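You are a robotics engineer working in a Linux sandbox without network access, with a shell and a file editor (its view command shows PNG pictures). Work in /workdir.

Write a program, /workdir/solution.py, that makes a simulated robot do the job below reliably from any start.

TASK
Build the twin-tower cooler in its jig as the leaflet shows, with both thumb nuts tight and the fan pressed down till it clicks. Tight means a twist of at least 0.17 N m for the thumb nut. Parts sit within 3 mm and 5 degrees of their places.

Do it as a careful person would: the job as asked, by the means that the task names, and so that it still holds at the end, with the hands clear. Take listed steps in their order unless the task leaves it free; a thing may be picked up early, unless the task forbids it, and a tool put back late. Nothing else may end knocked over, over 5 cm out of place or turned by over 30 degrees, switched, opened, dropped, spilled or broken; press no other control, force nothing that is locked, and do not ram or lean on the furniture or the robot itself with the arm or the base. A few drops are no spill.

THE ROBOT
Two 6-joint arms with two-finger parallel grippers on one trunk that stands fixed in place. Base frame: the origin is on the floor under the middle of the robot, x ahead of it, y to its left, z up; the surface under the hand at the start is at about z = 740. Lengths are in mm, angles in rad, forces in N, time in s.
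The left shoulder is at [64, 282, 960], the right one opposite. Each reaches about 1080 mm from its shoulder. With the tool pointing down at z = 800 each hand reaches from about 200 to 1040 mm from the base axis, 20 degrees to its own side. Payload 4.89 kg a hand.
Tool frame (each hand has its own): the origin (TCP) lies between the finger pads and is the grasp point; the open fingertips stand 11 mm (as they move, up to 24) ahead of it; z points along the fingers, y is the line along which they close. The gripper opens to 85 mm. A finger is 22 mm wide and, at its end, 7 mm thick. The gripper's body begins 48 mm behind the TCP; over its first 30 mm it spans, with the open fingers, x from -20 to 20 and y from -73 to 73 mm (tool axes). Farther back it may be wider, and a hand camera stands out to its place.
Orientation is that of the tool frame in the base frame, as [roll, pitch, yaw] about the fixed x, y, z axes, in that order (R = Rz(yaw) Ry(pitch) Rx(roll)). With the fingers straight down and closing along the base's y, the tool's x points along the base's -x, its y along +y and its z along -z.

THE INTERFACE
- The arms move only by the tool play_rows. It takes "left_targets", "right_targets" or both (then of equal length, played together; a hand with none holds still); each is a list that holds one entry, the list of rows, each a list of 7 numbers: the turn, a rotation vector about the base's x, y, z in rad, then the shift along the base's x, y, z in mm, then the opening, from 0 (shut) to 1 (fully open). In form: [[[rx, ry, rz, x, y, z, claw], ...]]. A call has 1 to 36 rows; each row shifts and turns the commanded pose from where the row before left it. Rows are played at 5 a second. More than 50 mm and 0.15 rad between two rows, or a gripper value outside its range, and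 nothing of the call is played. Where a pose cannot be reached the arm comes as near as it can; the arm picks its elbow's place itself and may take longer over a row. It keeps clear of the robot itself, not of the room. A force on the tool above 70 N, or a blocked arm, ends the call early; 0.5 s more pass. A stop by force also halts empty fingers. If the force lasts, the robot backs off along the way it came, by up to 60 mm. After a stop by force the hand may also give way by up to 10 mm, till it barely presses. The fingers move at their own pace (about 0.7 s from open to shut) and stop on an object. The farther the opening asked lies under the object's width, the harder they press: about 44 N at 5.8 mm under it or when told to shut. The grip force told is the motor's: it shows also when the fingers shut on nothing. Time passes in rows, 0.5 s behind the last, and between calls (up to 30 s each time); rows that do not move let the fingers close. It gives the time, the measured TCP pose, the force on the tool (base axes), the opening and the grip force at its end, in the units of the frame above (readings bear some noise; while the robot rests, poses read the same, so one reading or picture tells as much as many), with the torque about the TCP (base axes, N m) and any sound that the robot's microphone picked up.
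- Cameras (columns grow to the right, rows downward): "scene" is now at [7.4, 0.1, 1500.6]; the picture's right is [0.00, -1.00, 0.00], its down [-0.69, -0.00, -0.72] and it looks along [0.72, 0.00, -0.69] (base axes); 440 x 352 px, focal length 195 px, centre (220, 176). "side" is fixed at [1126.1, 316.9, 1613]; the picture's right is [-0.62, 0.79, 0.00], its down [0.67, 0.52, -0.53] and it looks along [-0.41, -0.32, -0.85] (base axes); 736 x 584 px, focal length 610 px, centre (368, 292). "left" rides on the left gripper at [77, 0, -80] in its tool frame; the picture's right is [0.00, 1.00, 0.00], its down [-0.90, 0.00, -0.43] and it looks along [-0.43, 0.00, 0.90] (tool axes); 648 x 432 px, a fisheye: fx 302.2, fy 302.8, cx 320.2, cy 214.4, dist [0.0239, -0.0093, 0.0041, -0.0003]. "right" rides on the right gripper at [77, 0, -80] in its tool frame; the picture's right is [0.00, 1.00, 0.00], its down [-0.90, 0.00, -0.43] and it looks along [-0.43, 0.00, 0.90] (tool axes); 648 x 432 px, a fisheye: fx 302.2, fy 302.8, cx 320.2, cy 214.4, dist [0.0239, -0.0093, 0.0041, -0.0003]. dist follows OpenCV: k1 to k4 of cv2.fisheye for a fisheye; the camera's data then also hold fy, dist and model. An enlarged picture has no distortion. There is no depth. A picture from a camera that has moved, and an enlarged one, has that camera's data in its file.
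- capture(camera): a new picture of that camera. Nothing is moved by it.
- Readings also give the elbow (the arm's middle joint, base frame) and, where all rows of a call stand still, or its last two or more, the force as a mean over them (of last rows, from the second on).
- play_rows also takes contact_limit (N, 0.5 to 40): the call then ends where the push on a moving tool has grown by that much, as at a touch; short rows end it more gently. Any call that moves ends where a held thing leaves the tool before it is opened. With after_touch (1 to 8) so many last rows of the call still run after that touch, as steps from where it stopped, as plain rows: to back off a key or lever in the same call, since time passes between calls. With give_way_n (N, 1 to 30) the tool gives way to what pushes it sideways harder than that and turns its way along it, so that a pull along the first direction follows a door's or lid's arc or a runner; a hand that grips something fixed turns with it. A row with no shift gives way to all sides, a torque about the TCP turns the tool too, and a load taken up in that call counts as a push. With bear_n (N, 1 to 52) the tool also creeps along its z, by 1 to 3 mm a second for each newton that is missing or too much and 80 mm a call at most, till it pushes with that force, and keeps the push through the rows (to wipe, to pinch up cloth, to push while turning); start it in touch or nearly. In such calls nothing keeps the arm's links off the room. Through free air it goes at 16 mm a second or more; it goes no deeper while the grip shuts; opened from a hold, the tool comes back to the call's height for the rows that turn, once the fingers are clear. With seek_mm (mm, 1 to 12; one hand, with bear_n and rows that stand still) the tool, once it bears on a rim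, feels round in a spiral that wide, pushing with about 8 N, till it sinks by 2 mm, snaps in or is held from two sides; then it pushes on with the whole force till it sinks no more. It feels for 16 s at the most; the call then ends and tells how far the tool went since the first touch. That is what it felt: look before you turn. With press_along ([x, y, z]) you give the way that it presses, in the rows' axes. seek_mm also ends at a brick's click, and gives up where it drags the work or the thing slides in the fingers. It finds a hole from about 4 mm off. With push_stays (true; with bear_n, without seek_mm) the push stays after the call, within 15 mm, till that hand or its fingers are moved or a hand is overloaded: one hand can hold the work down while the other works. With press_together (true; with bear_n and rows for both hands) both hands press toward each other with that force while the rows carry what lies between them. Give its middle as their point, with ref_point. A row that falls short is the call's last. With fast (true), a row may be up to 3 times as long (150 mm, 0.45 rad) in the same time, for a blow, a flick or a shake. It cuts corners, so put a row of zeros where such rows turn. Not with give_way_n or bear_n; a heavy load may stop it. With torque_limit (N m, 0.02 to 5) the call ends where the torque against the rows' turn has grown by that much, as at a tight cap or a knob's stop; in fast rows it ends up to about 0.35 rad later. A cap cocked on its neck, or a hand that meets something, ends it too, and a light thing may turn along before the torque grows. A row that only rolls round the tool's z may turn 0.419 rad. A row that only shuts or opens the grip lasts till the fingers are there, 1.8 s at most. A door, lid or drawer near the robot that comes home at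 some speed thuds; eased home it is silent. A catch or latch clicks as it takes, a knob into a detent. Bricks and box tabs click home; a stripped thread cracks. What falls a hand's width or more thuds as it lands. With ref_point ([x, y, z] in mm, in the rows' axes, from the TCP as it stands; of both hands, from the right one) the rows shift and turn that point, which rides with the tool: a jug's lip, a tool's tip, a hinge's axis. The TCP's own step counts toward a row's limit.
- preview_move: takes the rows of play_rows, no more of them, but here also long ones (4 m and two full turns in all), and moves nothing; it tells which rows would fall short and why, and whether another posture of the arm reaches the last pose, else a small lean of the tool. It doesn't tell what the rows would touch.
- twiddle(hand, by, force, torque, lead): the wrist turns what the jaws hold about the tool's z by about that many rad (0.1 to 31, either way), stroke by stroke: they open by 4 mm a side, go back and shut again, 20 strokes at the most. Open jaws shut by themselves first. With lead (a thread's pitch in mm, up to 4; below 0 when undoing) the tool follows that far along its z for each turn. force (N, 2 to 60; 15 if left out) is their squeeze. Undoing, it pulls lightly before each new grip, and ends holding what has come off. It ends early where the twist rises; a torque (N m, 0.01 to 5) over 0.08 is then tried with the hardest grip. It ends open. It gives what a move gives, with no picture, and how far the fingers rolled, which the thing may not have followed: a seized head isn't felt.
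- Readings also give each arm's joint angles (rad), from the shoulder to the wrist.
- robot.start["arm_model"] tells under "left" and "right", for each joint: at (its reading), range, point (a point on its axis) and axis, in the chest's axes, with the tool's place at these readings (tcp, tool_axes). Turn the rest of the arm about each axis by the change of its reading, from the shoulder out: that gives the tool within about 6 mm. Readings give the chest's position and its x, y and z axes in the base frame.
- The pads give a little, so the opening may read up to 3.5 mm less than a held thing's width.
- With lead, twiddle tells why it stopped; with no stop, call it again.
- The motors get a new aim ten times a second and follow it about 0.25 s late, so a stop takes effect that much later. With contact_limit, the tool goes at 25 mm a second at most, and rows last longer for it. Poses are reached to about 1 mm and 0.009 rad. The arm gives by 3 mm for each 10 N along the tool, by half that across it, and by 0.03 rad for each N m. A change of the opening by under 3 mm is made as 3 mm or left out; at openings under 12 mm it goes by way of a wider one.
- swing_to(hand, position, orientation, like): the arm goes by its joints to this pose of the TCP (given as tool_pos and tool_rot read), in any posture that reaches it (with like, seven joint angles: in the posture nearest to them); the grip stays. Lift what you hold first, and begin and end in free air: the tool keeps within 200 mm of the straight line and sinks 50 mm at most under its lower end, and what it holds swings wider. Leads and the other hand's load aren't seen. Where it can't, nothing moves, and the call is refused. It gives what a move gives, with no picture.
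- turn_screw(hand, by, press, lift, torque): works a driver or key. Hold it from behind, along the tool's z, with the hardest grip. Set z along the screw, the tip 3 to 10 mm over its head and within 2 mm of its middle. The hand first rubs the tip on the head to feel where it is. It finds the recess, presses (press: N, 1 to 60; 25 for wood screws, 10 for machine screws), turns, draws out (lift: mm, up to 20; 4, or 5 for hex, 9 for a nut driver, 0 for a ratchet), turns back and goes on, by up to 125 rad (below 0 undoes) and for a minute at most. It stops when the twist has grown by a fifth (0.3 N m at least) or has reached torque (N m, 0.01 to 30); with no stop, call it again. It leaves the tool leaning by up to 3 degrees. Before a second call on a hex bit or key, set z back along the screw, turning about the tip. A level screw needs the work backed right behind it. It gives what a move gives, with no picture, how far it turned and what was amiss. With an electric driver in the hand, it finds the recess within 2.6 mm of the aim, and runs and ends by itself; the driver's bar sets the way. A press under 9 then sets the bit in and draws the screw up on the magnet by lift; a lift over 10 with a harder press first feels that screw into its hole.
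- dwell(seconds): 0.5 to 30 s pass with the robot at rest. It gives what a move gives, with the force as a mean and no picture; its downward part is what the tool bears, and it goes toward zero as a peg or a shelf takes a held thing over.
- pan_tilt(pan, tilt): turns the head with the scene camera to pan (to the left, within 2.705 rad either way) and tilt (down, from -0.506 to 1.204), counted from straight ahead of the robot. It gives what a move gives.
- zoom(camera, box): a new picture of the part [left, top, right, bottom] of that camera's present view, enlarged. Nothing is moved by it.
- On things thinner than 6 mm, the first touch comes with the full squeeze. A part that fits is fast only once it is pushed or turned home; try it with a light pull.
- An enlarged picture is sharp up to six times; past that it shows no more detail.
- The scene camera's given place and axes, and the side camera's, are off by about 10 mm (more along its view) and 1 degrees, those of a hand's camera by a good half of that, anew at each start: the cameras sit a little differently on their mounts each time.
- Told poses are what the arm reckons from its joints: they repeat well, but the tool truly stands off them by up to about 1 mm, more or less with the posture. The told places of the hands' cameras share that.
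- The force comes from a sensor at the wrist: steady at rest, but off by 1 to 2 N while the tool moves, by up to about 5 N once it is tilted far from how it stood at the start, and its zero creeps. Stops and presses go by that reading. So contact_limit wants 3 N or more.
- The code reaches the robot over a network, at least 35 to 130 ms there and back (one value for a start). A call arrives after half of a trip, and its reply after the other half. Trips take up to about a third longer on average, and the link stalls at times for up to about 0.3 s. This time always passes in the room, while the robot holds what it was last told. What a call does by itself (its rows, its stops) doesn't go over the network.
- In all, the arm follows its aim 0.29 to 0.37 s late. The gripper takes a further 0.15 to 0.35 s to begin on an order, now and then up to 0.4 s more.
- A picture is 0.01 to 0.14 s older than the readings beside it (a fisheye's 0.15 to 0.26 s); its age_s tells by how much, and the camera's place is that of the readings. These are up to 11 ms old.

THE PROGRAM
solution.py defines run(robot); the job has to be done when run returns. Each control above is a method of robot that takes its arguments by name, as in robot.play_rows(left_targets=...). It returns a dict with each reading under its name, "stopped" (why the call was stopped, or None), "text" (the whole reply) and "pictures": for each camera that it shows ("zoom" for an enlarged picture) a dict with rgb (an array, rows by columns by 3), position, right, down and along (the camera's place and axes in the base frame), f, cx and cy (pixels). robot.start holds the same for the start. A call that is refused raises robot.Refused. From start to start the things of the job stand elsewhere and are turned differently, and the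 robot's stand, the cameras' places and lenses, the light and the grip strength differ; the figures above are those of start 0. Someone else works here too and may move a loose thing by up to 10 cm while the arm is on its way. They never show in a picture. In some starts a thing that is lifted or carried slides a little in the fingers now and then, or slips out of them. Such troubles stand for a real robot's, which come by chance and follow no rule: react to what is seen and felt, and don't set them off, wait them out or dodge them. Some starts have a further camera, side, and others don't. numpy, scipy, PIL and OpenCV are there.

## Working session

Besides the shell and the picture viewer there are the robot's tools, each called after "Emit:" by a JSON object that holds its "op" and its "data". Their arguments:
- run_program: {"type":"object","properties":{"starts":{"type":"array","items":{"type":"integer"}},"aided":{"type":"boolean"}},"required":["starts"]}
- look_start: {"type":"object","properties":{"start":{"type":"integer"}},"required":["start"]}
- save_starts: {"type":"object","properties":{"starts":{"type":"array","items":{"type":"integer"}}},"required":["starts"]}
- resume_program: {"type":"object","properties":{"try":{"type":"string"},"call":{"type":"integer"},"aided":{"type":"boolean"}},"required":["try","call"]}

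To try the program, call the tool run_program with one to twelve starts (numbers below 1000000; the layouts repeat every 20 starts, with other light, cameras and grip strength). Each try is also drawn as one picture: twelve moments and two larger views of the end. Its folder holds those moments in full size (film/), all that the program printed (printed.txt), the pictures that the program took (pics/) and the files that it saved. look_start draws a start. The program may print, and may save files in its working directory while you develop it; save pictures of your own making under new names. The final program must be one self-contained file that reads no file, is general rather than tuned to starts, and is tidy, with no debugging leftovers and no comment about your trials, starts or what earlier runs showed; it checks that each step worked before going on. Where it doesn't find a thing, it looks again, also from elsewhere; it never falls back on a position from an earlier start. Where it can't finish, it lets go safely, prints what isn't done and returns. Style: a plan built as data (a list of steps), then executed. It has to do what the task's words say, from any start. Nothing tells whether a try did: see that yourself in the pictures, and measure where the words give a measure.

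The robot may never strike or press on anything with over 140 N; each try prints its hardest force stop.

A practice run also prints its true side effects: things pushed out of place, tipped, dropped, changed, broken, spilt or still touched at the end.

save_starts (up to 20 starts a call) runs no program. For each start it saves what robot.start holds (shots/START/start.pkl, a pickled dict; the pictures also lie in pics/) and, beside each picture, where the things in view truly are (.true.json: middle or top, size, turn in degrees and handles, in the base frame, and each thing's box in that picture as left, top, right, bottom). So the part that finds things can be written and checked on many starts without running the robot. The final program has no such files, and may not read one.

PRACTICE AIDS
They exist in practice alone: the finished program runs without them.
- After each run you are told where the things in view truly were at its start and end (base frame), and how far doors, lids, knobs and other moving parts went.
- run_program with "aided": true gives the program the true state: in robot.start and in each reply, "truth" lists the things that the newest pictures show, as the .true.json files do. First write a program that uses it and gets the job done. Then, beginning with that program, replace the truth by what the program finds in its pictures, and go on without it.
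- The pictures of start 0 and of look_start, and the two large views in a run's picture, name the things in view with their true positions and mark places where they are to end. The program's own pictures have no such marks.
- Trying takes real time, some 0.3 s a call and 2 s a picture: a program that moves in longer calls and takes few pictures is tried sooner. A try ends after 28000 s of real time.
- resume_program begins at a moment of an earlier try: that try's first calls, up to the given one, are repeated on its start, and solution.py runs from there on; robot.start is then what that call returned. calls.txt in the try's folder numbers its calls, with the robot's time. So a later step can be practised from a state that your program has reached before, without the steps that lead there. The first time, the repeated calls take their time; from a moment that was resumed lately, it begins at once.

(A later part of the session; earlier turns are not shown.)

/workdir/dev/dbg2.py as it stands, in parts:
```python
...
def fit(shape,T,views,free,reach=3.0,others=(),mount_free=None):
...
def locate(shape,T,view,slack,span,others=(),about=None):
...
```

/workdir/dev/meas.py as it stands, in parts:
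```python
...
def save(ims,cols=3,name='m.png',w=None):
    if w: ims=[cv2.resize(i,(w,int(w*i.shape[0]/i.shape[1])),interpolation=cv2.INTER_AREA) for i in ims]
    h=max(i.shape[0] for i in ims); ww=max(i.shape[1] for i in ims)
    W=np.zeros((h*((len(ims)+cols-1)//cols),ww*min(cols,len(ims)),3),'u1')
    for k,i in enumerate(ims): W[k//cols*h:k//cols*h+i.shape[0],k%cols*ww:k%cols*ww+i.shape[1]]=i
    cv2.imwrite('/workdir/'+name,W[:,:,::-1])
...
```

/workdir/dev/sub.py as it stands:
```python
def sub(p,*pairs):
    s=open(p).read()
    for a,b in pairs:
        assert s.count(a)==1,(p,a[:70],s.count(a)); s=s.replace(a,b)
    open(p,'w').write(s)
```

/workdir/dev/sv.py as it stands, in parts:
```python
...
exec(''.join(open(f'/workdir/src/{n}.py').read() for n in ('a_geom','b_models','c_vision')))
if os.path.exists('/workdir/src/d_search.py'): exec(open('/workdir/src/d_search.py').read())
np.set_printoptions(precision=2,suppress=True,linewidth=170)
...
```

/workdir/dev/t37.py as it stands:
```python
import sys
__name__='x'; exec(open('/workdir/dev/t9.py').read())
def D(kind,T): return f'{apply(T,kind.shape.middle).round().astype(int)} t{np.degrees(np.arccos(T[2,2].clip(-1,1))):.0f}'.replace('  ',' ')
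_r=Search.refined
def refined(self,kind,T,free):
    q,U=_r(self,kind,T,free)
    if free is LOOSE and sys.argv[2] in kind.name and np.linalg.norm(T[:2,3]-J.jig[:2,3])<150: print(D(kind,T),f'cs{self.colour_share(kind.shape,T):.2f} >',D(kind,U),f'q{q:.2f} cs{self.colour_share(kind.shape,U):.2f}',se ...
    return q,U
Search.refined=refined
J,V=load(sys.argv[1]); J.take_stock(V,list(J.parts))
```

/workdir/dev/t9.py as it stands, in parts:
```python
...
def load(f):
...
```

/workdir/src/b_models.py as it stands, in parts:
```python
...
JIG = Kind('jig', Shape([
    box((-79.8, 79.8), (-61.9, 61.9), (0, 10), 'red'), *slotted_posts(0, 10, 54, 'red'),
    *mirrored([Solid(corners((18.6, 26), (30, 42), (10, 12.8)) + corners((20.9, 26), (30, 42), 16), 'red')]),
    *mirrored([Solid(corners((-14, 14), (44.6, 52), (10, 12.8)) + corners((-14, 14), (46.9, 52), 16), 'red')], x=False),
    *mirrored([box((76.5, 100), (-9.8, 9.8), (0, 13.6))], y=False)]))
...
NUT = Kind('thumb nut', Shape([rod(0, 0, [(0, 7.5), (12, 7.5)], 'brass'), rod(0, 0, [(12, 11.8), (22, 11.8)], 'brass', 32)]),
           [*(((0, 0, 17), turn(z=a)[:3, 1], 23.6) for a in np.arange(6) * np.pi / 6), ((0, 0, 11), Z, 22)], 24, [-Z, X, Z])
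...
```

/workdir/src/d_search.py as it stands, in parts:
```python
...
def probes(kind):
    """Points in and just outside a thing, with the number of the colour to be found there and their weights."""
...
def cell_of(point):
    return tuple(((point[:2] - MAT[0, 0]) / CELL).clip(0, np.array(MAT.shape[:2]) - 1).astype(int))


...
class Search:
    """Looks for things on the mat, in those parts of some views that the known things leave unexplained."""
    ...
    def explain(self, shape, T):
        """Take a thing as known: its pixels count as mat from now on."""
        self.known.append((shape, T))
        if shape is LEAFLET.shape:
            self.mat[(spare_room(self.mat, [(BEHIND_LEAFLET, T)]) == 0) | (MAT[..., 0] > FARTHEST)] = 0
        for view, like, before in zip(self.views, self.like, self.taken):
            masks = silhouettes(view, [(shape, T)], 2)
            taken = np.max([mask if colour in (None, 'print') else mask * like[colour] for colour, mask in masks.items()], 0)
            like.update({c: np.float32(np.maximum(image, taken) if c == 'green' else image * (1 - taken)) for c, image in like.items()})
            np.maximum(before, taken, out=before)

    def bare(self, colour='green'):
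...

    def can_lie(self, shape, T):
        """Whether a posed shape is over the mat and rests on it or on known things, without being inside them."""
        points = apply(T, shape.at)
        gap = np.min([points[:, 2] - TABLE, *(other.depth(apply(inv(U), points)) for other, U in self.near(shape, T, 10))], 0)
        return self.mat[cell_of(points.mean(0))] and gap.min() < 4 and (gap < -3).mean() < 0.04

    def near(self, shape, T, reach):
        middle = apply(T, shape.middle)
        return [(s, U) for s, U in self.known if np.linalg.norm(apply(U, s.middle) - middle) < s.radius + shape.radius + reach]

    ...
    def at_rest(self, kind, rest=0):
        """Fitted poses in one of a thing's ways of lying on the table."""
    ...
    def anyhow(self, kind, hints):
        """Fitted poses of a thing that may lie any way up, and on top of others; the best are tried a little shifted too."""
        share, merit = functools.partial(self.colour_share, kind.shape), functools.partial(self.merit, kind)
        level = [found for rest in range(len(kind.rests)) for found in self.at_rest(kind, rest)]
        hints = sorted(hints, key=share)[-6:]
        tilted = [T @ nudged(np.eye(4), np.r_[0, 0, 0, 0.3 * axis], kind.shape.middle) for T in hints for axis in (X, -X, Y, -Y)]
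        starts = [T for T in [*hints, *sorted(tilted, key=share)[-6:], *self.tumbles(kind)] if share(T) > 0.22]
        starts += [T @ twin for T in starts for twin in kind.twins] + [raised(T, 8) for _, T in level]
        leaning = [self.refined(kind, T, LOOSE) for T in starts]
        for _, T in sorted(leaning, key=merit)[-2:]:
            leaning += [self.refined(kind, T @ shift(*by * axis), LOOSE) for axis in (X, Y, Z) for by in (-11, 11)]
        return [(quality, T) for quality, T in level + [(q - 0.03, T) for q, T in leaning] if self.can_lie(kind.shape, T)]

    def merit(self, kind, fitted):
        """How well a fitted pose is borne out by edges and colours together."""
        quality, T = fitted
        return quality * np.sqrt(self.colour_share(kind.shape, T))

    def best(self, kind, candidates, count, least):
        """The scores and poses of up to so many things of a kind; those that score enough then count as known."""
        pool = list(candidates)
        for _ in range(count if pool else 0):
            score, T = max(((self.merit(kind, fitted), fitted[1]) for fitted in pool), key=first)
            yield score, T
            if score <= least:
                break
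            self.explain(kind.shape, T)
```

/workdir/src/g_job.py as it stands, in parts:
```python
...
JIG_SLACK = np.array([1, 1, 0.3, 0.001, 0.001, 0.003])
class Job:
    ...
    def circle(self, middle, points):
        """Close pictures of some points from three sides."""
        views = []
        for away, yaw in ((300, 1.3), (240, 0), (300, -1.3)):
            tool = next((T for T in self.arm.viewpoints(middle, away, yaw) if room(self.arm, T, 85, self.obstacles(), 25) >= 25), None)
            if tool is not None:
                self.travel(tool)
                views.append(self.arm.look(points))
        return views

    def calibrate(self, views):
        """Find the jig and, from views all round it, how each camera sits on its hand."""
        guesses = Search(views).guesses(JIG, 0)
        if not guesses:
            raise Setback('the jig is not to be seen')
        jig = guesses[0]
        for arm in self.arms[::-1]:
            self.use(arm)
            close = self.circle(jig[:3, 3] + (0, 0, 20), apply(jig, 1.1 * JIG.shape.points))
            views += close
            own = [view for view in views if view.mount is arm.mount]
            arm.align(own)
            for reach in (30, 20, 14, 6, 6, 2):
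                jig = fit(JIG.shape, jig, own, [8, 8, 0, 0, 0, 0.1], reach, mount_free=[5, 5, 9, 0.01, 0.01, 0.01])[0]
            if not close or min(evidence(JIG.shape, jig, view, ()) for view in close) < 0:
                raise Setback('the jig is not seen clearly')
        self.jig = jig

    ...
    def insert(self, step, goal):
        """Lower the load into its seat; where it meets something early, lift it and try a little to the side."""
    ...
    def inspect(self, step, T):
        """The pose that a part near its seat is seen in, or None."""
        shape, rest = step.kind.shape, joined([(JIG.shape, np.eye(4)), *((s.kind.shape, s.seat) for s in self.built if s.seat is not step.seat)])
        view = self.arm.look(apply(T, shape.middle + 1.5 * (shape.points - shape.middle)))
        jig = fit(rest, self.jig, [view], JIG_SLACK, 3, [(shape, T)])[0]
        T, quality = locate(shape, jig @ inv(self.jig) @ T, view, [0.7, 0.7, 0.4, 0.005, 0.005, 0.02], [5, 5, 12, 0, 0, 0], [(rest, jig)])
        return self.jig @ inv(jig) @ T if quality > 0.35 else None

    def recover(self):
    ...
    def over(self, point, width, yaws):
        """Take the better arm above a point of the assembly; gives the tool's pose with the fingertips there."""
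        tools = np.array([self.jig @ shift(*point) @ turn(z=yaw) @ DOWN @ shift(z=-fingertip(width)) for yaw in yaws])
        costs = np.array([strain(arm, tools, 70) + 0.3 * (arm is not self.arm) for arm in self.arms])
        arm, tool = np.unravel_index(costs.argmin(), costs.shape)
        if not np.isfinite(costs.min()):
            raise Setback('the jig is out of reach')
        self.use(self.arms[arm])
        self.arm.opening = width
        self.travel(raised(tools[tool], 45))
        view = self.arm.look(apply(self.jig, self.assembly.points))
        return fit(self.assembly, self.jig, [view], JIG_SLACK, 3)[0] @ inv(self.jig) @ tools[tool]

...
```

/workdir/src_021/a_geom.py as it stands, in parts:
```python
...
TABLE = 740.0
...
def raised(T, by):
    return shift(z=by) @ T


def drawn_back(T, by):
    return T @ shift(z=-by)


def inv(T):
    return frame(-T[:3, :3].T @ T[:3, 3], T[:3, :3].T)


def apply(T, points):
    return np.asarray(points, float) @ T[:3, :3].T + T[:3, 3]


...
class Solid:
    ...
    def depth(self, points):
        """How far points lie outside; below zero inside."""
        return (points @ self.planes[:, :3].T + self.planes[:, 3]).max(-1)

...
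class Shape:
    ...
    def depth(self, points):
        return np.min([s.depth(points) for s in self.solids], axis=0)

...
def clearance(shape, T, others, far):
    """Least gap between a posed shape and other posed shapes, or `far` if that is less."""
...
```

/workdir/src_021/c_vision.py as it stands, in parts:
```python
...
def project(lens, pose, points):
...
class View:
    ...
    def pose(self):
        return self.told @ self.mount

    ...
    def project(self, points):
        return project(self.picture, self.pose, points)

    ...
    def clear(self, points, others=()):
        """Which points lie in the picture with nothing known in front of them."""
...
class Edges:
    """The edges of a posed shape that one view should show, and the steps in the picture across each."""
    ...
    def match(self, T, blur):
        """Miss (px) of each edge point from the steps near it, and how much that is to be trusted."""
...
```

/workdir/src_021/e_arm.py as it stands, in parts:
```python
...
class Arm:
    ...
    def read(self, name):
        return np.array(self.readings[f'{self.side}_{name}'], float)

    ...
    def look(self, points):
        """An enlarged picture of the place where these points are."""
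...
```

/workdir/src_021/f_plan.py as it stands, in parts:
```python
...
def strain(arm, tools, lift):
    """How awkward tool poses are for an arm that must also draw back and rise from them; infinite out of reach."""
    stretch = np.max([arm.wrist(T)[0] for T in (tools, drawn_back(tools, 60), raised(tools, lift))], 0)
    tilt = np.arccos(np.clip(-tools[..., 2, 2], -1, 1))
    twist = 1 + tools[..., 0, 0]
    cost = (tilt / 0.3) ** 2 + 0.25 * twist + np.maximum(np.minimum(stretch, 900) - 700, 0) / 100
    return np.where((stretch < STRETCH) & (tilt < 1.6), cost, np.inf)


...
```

View /workdir/m.png

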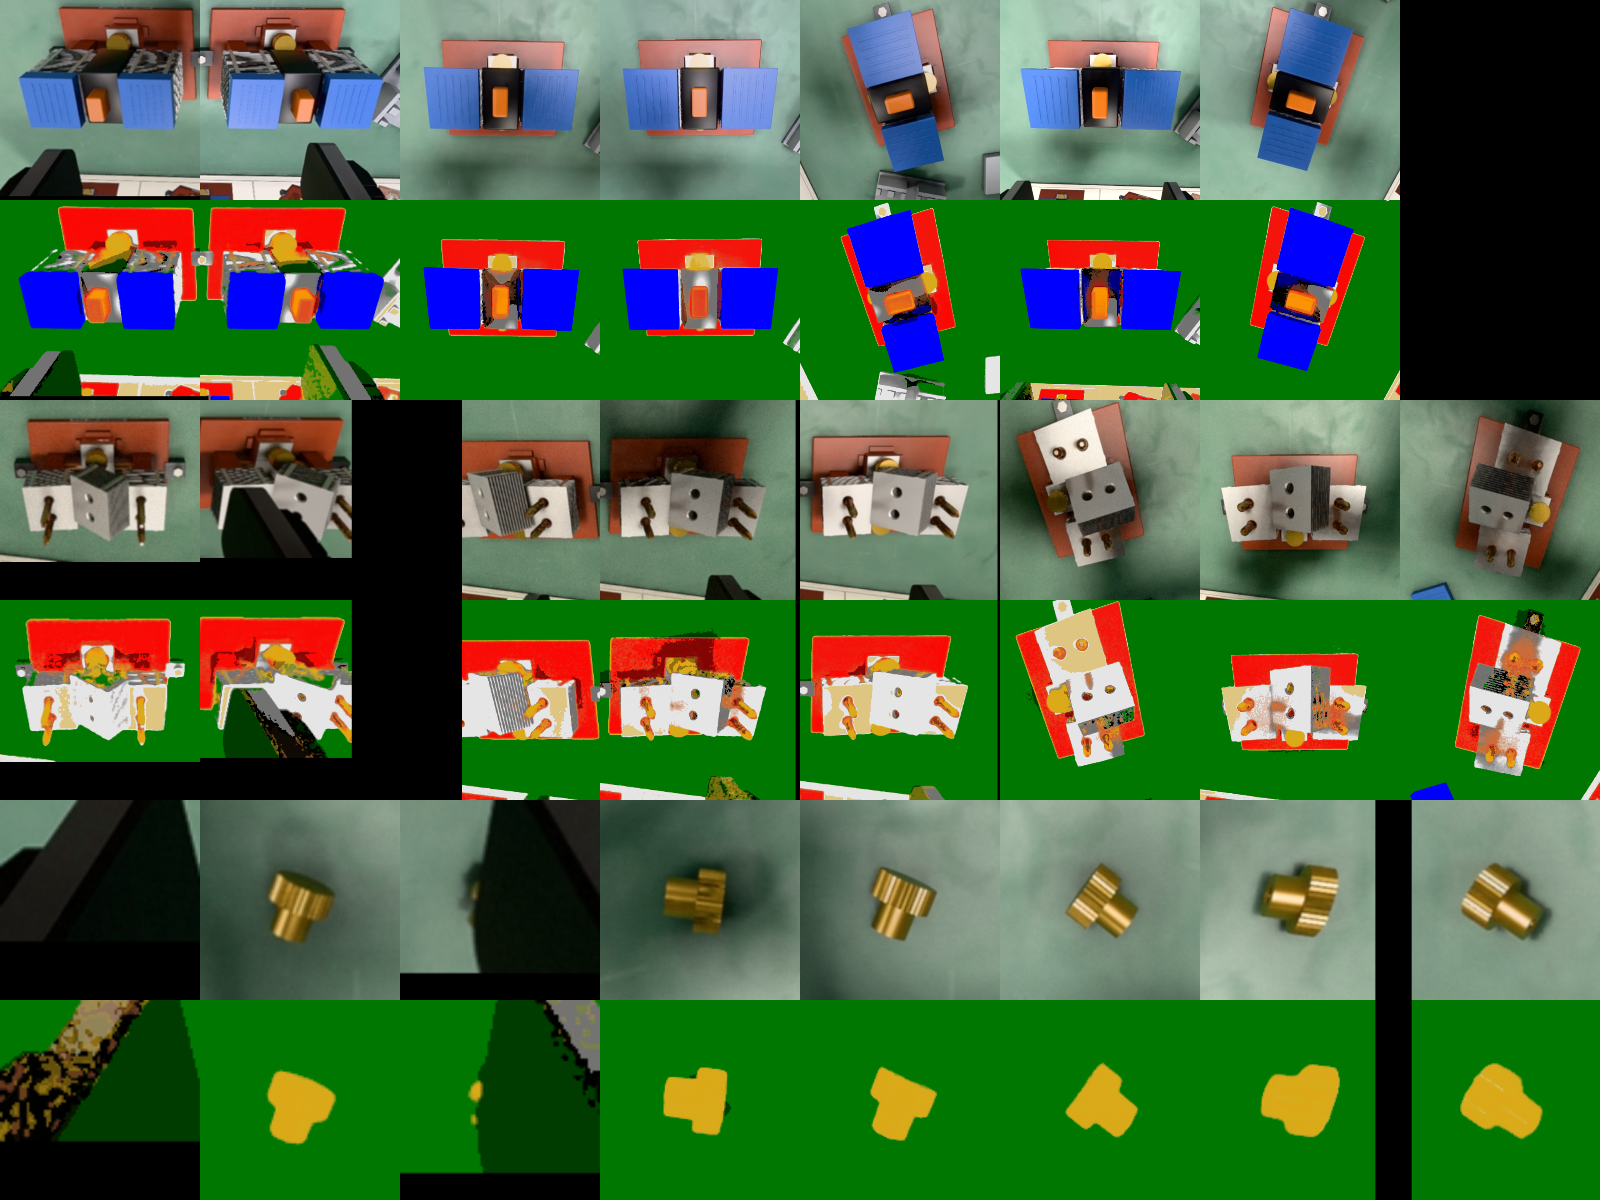

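```bash
cd /workdir && cp -r src src_022 && cat > /tmp/e1.py <<'EOF'
import sys; sys.path.insert(0,'/workdir/dev')
from sub import sub
sub('/workdir/src/d_search.py',
('''        """Take a thing as known: its pixels count as mat from now on."""''','''        """Take a thing as known: its pixels count as mat from now on, and but little for other things."""'''),
('''            like.update({c: np.float32(np.maximum(image, taken) if c == 'green' else image * (1 - taken)) for c, image in like.items()})
            np.maximum(before, taken, out=before)
''','''            after = np.maximum(before, 0.8 * taken, dtype=np.float32)
            like.update({c: np.maximum(image, after / 0.8) if c == 'green' else image * (1 - after) / (1 - before) for c, image in like.items()})
            before[:] = after
'''),
('''        points = apply(T, shape.at)
        gap = np.min([points[:, 2] - TABLE, *(other.depth(apply(inv(U), points)) for other, U in self.near(shape, T, 10))], 0)
        return self.mat[cell_of(points.mean(0))] and gap.min() < 4 and (gap < -3).mean() < 0.04
''','''        points, _, weights = probes(kind)
        outer, inner = (np.min([at[:, 2] - TABLE, *(other.depth(apply(inv(U), at)) for other, U in self.near(kind.shape, T, 10))], 0)
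                        for at in (apply(T, kind.shape.at), apply(T, points[weights > 0])))
        return self.mat[cell_of(apply(T, kind.shape.middle))] and outer.min() < 4 and (outer < -3).mean() < 0.04 and (inner < -1).mean() < 0.15
'''),
('''    def can_lie(self, shape, T):
        """Whether a posed shape is over''','''    def can_lie(self, kind, T):
        """Whether a posed thing is over'''),
('''        return [(quality, T) for quality, T in level + [(q - 0.03, T) for q, T in leaning] if self.can_lie(kind.shape, T)]
''','''        return [(quality, T) for quality, T in level + [(q - 0.03, T) for q, T in leaning] if self.can_lie(kind, T)]
'''),
('''        for _ in range(count if pool else 0):
            score, T = max(((self.merit(kind, fitted), fitted[1]) for fitted in pool), key=first)
            yield score, T
            if score <= least:
                break
            self.explain(kind.shape, T)
''','''        while pool and count:
            score, T = max(((self.merit(kind, fitted), fitted[1]) for fitted in pool), key=first)
            yield score, T
            if score <= least:
                break
            self.explain(kind.shape, T)
            pool, count = [(q, U) for q, U in pool if clearance(kind.shape, U, [(kind.shape, T)], 0) >= 0 or self.can_lie(kind, U)], count - 1
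'''))
sub('/workdir/src/f_plan.py',
('(tools, drawn_back(tools, 60), raised(tools, lift))','(tools, drawn_back(tools, min(lift, 60)), raised(tools, lift))'))
sub('/workdir/src/g_job.py',
('strain(arm, tools, 70)','strain(arm, tools, 45)'),
('''        """Close pictures of some points from three sides."""
        views = []
''','''        """Close pictures of some points from three sides."""
'''),
('''                views.append(self.arm.look(points))
        return views
''','''                yield self.arm.look(points)
'''),
('close = self.circle(jig[:3, 3] + (0, 0, 20), apply(jig, 1.1 * JIG.shape.points))','close = list(self.circle(jig[:3, 3] + (0, 0, 20), apply(jig, 1.1 * JIG.shape.points)))'),
('''        """The pose that a part near its seat is seen in, or None."""''','''        """The pose that a part near its seat is seen in, from where the hand is or else from above; None if it is not seen."""'''),
('''        view = self.arm.look(apply(T, shape.middle + 1.5 * (shape.points - shape.middle)))
        jig = fit(rest, self.jig, [view], JIG_SLACK, 3, [(shape, T)])[0]
        T, quality = locate(shape, jig @ inv(self.jig) @ T, view, [0.7, 0.7, 0.4, 0.005, 0.005, 0.02], [5, 5, 12, 0, 0, 0], [(rest, jig)])
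        return self.jig @ inv(jig) @ T if quality > 0.35 else None
''','''        points = apply(T, shape.middle + 1.5 * (shape.points - shape.middle))
        for view in itertools.chain([self.arm.look(points)], self.circle(apply(T, shape.middle), points)):
            jig = fit(rest, self.jig, [view], JIG_SLACK, 3, [(shape, T)])[0]
            U, quality = locate(shape, jig @ inv(self.jig) @ T, view, [0.7, 0.7, 0.4, 0.005, 0.005, 0.02], [5, 5, 12, 0, 0, 0], [(rest, jig)])
            if quality > 0.35:
                return self.jig @ inv(jig) @ U
'''))
EOF
python /tmp/e1.py; sed -i 's/can_lie(kind.shape,U)/can_lie(kind,U)/' dev/t28.py dev/t37.py; cat >> dev/cases.txt <<'EOF'
022/312 067 fan 631 1 824
022/312 068 fan 631 1 824
022/311 066 fan 679 50 824
022/315 052 pack 715 105 830
022/315 053 pack 715 105 830
022/315 062 pack 715 104 830
022/315 071 pack 715 103 830
022/316 022 nut 693 -27 752
022/316 023 nut 693 -27 752
022/316 029 nut 693 -27 752
EOF
dev/bench.sh 022
```

```text
ok   022/311 066 fan 8 v 0.51(q0.67 t1 d3) 0.33(q0.48 t21 d7) 20s
ok   022/312 067 fan 8 v 0.42(q0.67 t0 d1) 0.22(q0.36 t38 d10) 21s
ok   022/312 068 fan 19 v 0.54(q0.65 t1 d1) 0.24(q0.34 t25 d9) 39s
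ok   022/315 053 pack 19 v 0.48(q0.59 t140 d1) 0.29(q0.37 t98 d19) 38s
ok   022/316 022 nut 8 v 0.44(q0.47 t34 d5) 0.33(q0.37 t102 d9) 16s
ok   022/316 029 nut 8 v 0.44(q0.47 t156 d3) 0.42(q0.45 t159 d5) 16s
FAIL 022/315 052 pack 8 v - 0.36(q0.47 t90 d32) 20s
FAIL 022/315 062 pack 22 v 0.50(q0.61 t35 d1) 0.58(q0.60 t0 d443) 40s
FAIL 022/315 071 pack 22 v 0.48(q0.59 t33 d1) 0.59(q0.61 t0 d442) 41s
FAIL 022/316 023 nut 22 v 0.39(q0.42 t90 d1) 0.23(q0.29 t169 d9) 25s
```

```bash
cd /workdir && grep "truth" runs/022_start316/log.txt | grep -o "b nut[^t]*t[0-9]*" | tr '\n' ' '; cat > dev/t39.py <<'EOF'
import sys
__name__='x'; exec(open('/workdir/dev/t9.py').read())
ims=[]
for n in ('023','030'):
    J,V=load(f'runs/022_start316/stock{n}.pkl'); S=Search(V,[(J.assembly,J.jig)])
    R=[(q,T) for q,T in S.at_rest(NUT,1) if np.linalg.norm(T[:2,3]-(693,-27))<30]; q,T=max(R,key=first); print(q,apply(T,NUT.shape.middle))
    for v in [v for v in V if v.clear(T[None,:3,3])[0]][-8:]:
        c=v.project(apply(T,NUT.shape.middle)); h=int(np.linalg.norm(v.project(apply(T,NUT.shape.middle)+25*v.pose[:3,0])-c)); c=c.astype(int)
        im=cv2.resize(cv2.copyMakeBorder(np.ascontiguousarray(v.picture['rgb']),h*2,h*2,h*2,h*2,0)[c[1]+h:c[1]+3*h,c[0]+h:c[0]+3*h],(200,200))
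        e=Edges(NUT.shape,T,v,1)
        for p,t in zip(e.uv,e.match(T,0.2)[1]): cv2.circle(im,tuple(((p+0.5-c+h)*100/h).astype(int)),1,(0,255,255) if t>0.5 else (255,0,255),-1)
        ims.append(im)
save(ims,8,w=200)
EOF
python dev/t39.py
```

```text
b nut[616 -107 751]t0 b nut[744 -253 751]t0 b nut[616 -107 751]t0 b nut[744 -253 751]t0 b nut[744 -253 751]t0 b nut[754 -58 751]t70 b nut[694 -28 752]t90 b nut[744 -253 751]t0 b nut[694 -28 752]t90 b nut[797 0 781]t0 b nut[797 -1 781]t0 b nut[863 0 787]t0 b nut[797 -1 781]t0 b nut[863 0 787]t0 b nut[797 -1 781]t0 b nut[863 0 787]t0 b nut[797 -1 781]t0 b nut[863 0 787]t0 b nut[797 -1 781]t0 b nut[863 0 787]t0 0.42080055201410066 [693.53 -25.8  751.77]
0.7454132043405998 [694.38 -28.27 751.53]
```

View /workdir/m.png

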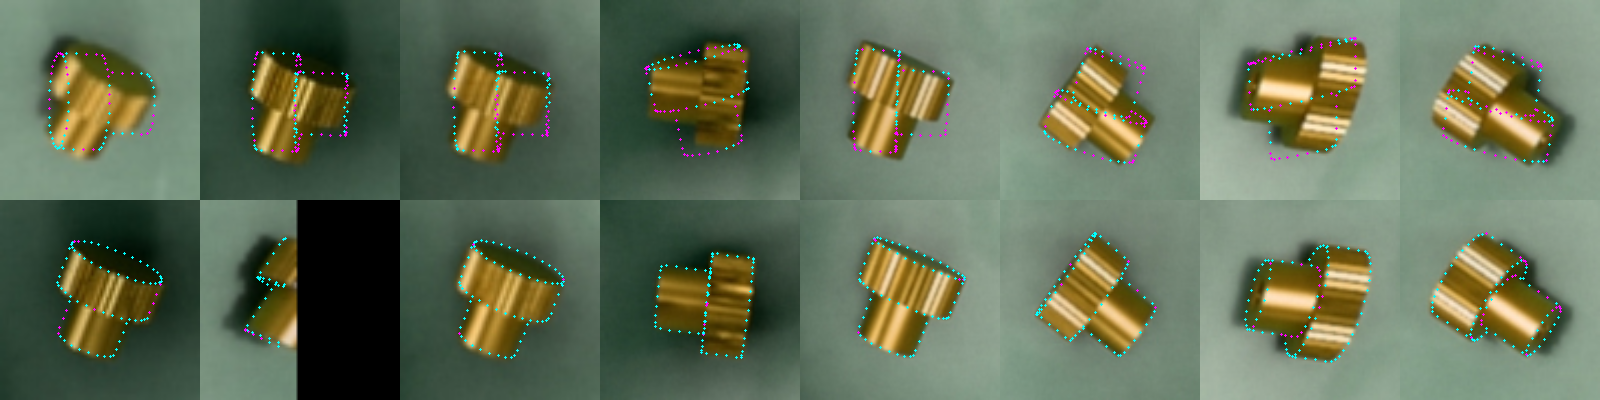

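```bash
cd /workdir; ls; wc -l src/*; cat mk.sh; cat dev/bench.sh; cat dev/cases.txt
```

```text
__pycache__
ana0.py
dev
m.png
m1.png
m2.png
mk.sh
mont.py
pics
runs
shots
solution.py
src
src_018
src_019
src_020
src_021
src_022
start0
  221 src/a_geom.py
  125 src/b_models.py
  199 src/c_vision.py
  344 src/d_search.py
  142 src/e_arm.py
  130 src/f_plan.py
  468 src/g_job.py
 1629 total
#!/bin/sh
cd /workdir; cat src/a_geom.py src/b_models.py src/c_vision.py src/d_search.py src/e_arm.py src/f_plan.py src/g_job.py "$@" > solution.py; python -m py_compile solution.py
#!/bin/sh
cd /workdir; python dev/bench.py 0/2 "$@" > /tmp/b1 2>&1 & python dev/bench.py 1/2 "$@" > /tmp/b2 2>&1; wait; cat /tmp/b1 /tmp/b2 | sort -k2,3
021/306 003 base 777 -16 774
021/306 004 base 777 -16 774
021/306 006 base 777 -16 774
021/306 008 base 777 -16 774
020/209 046 pack 736 11 798
020/209 047 pack 736 11 798
020/209 058 pack 736 11 798
020/209 059 pack 736 11 798
019/200 005 base 779 70 758
019/200 006 base 779 70 758
020/211 015 pipe 668 43 819
020/211 016 pipe 668 43 819
019/208 006 pipe 740 3 822
020/206 009 pipe 762 4 815
020/215 010 pipe 741 92 818
020/215 016 pipe 682 140 770
020/214 016 pipe 673 120 758
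019/205 009 pipe 749 189 770
019/205 011 pipe 749 189 770
018/140 009 pipe 844 305 811
019/207 011 pipe 654 363 810
019/218 016 pipe 625 450 765
019/216 011 pipe 896 240 809
019/212 006 base 401 147 751
019/204 040 base 752 5 751
019/204 037 block 706 -101 748
022/312 067 fan 631 1 824
022/312 068 fan 631 1 824
022/311 066 fan 679 50 824
022/315 052 pack 715 105 830
022/315 053 pack 715 105 830
022/315 062 pack 715 104 830
022/315 071 pack 715 103 830
022/316 022 nut 693 -27 752
022/316 023 nut 693 -27 752
022/316 029 nut 693 -27 752
```

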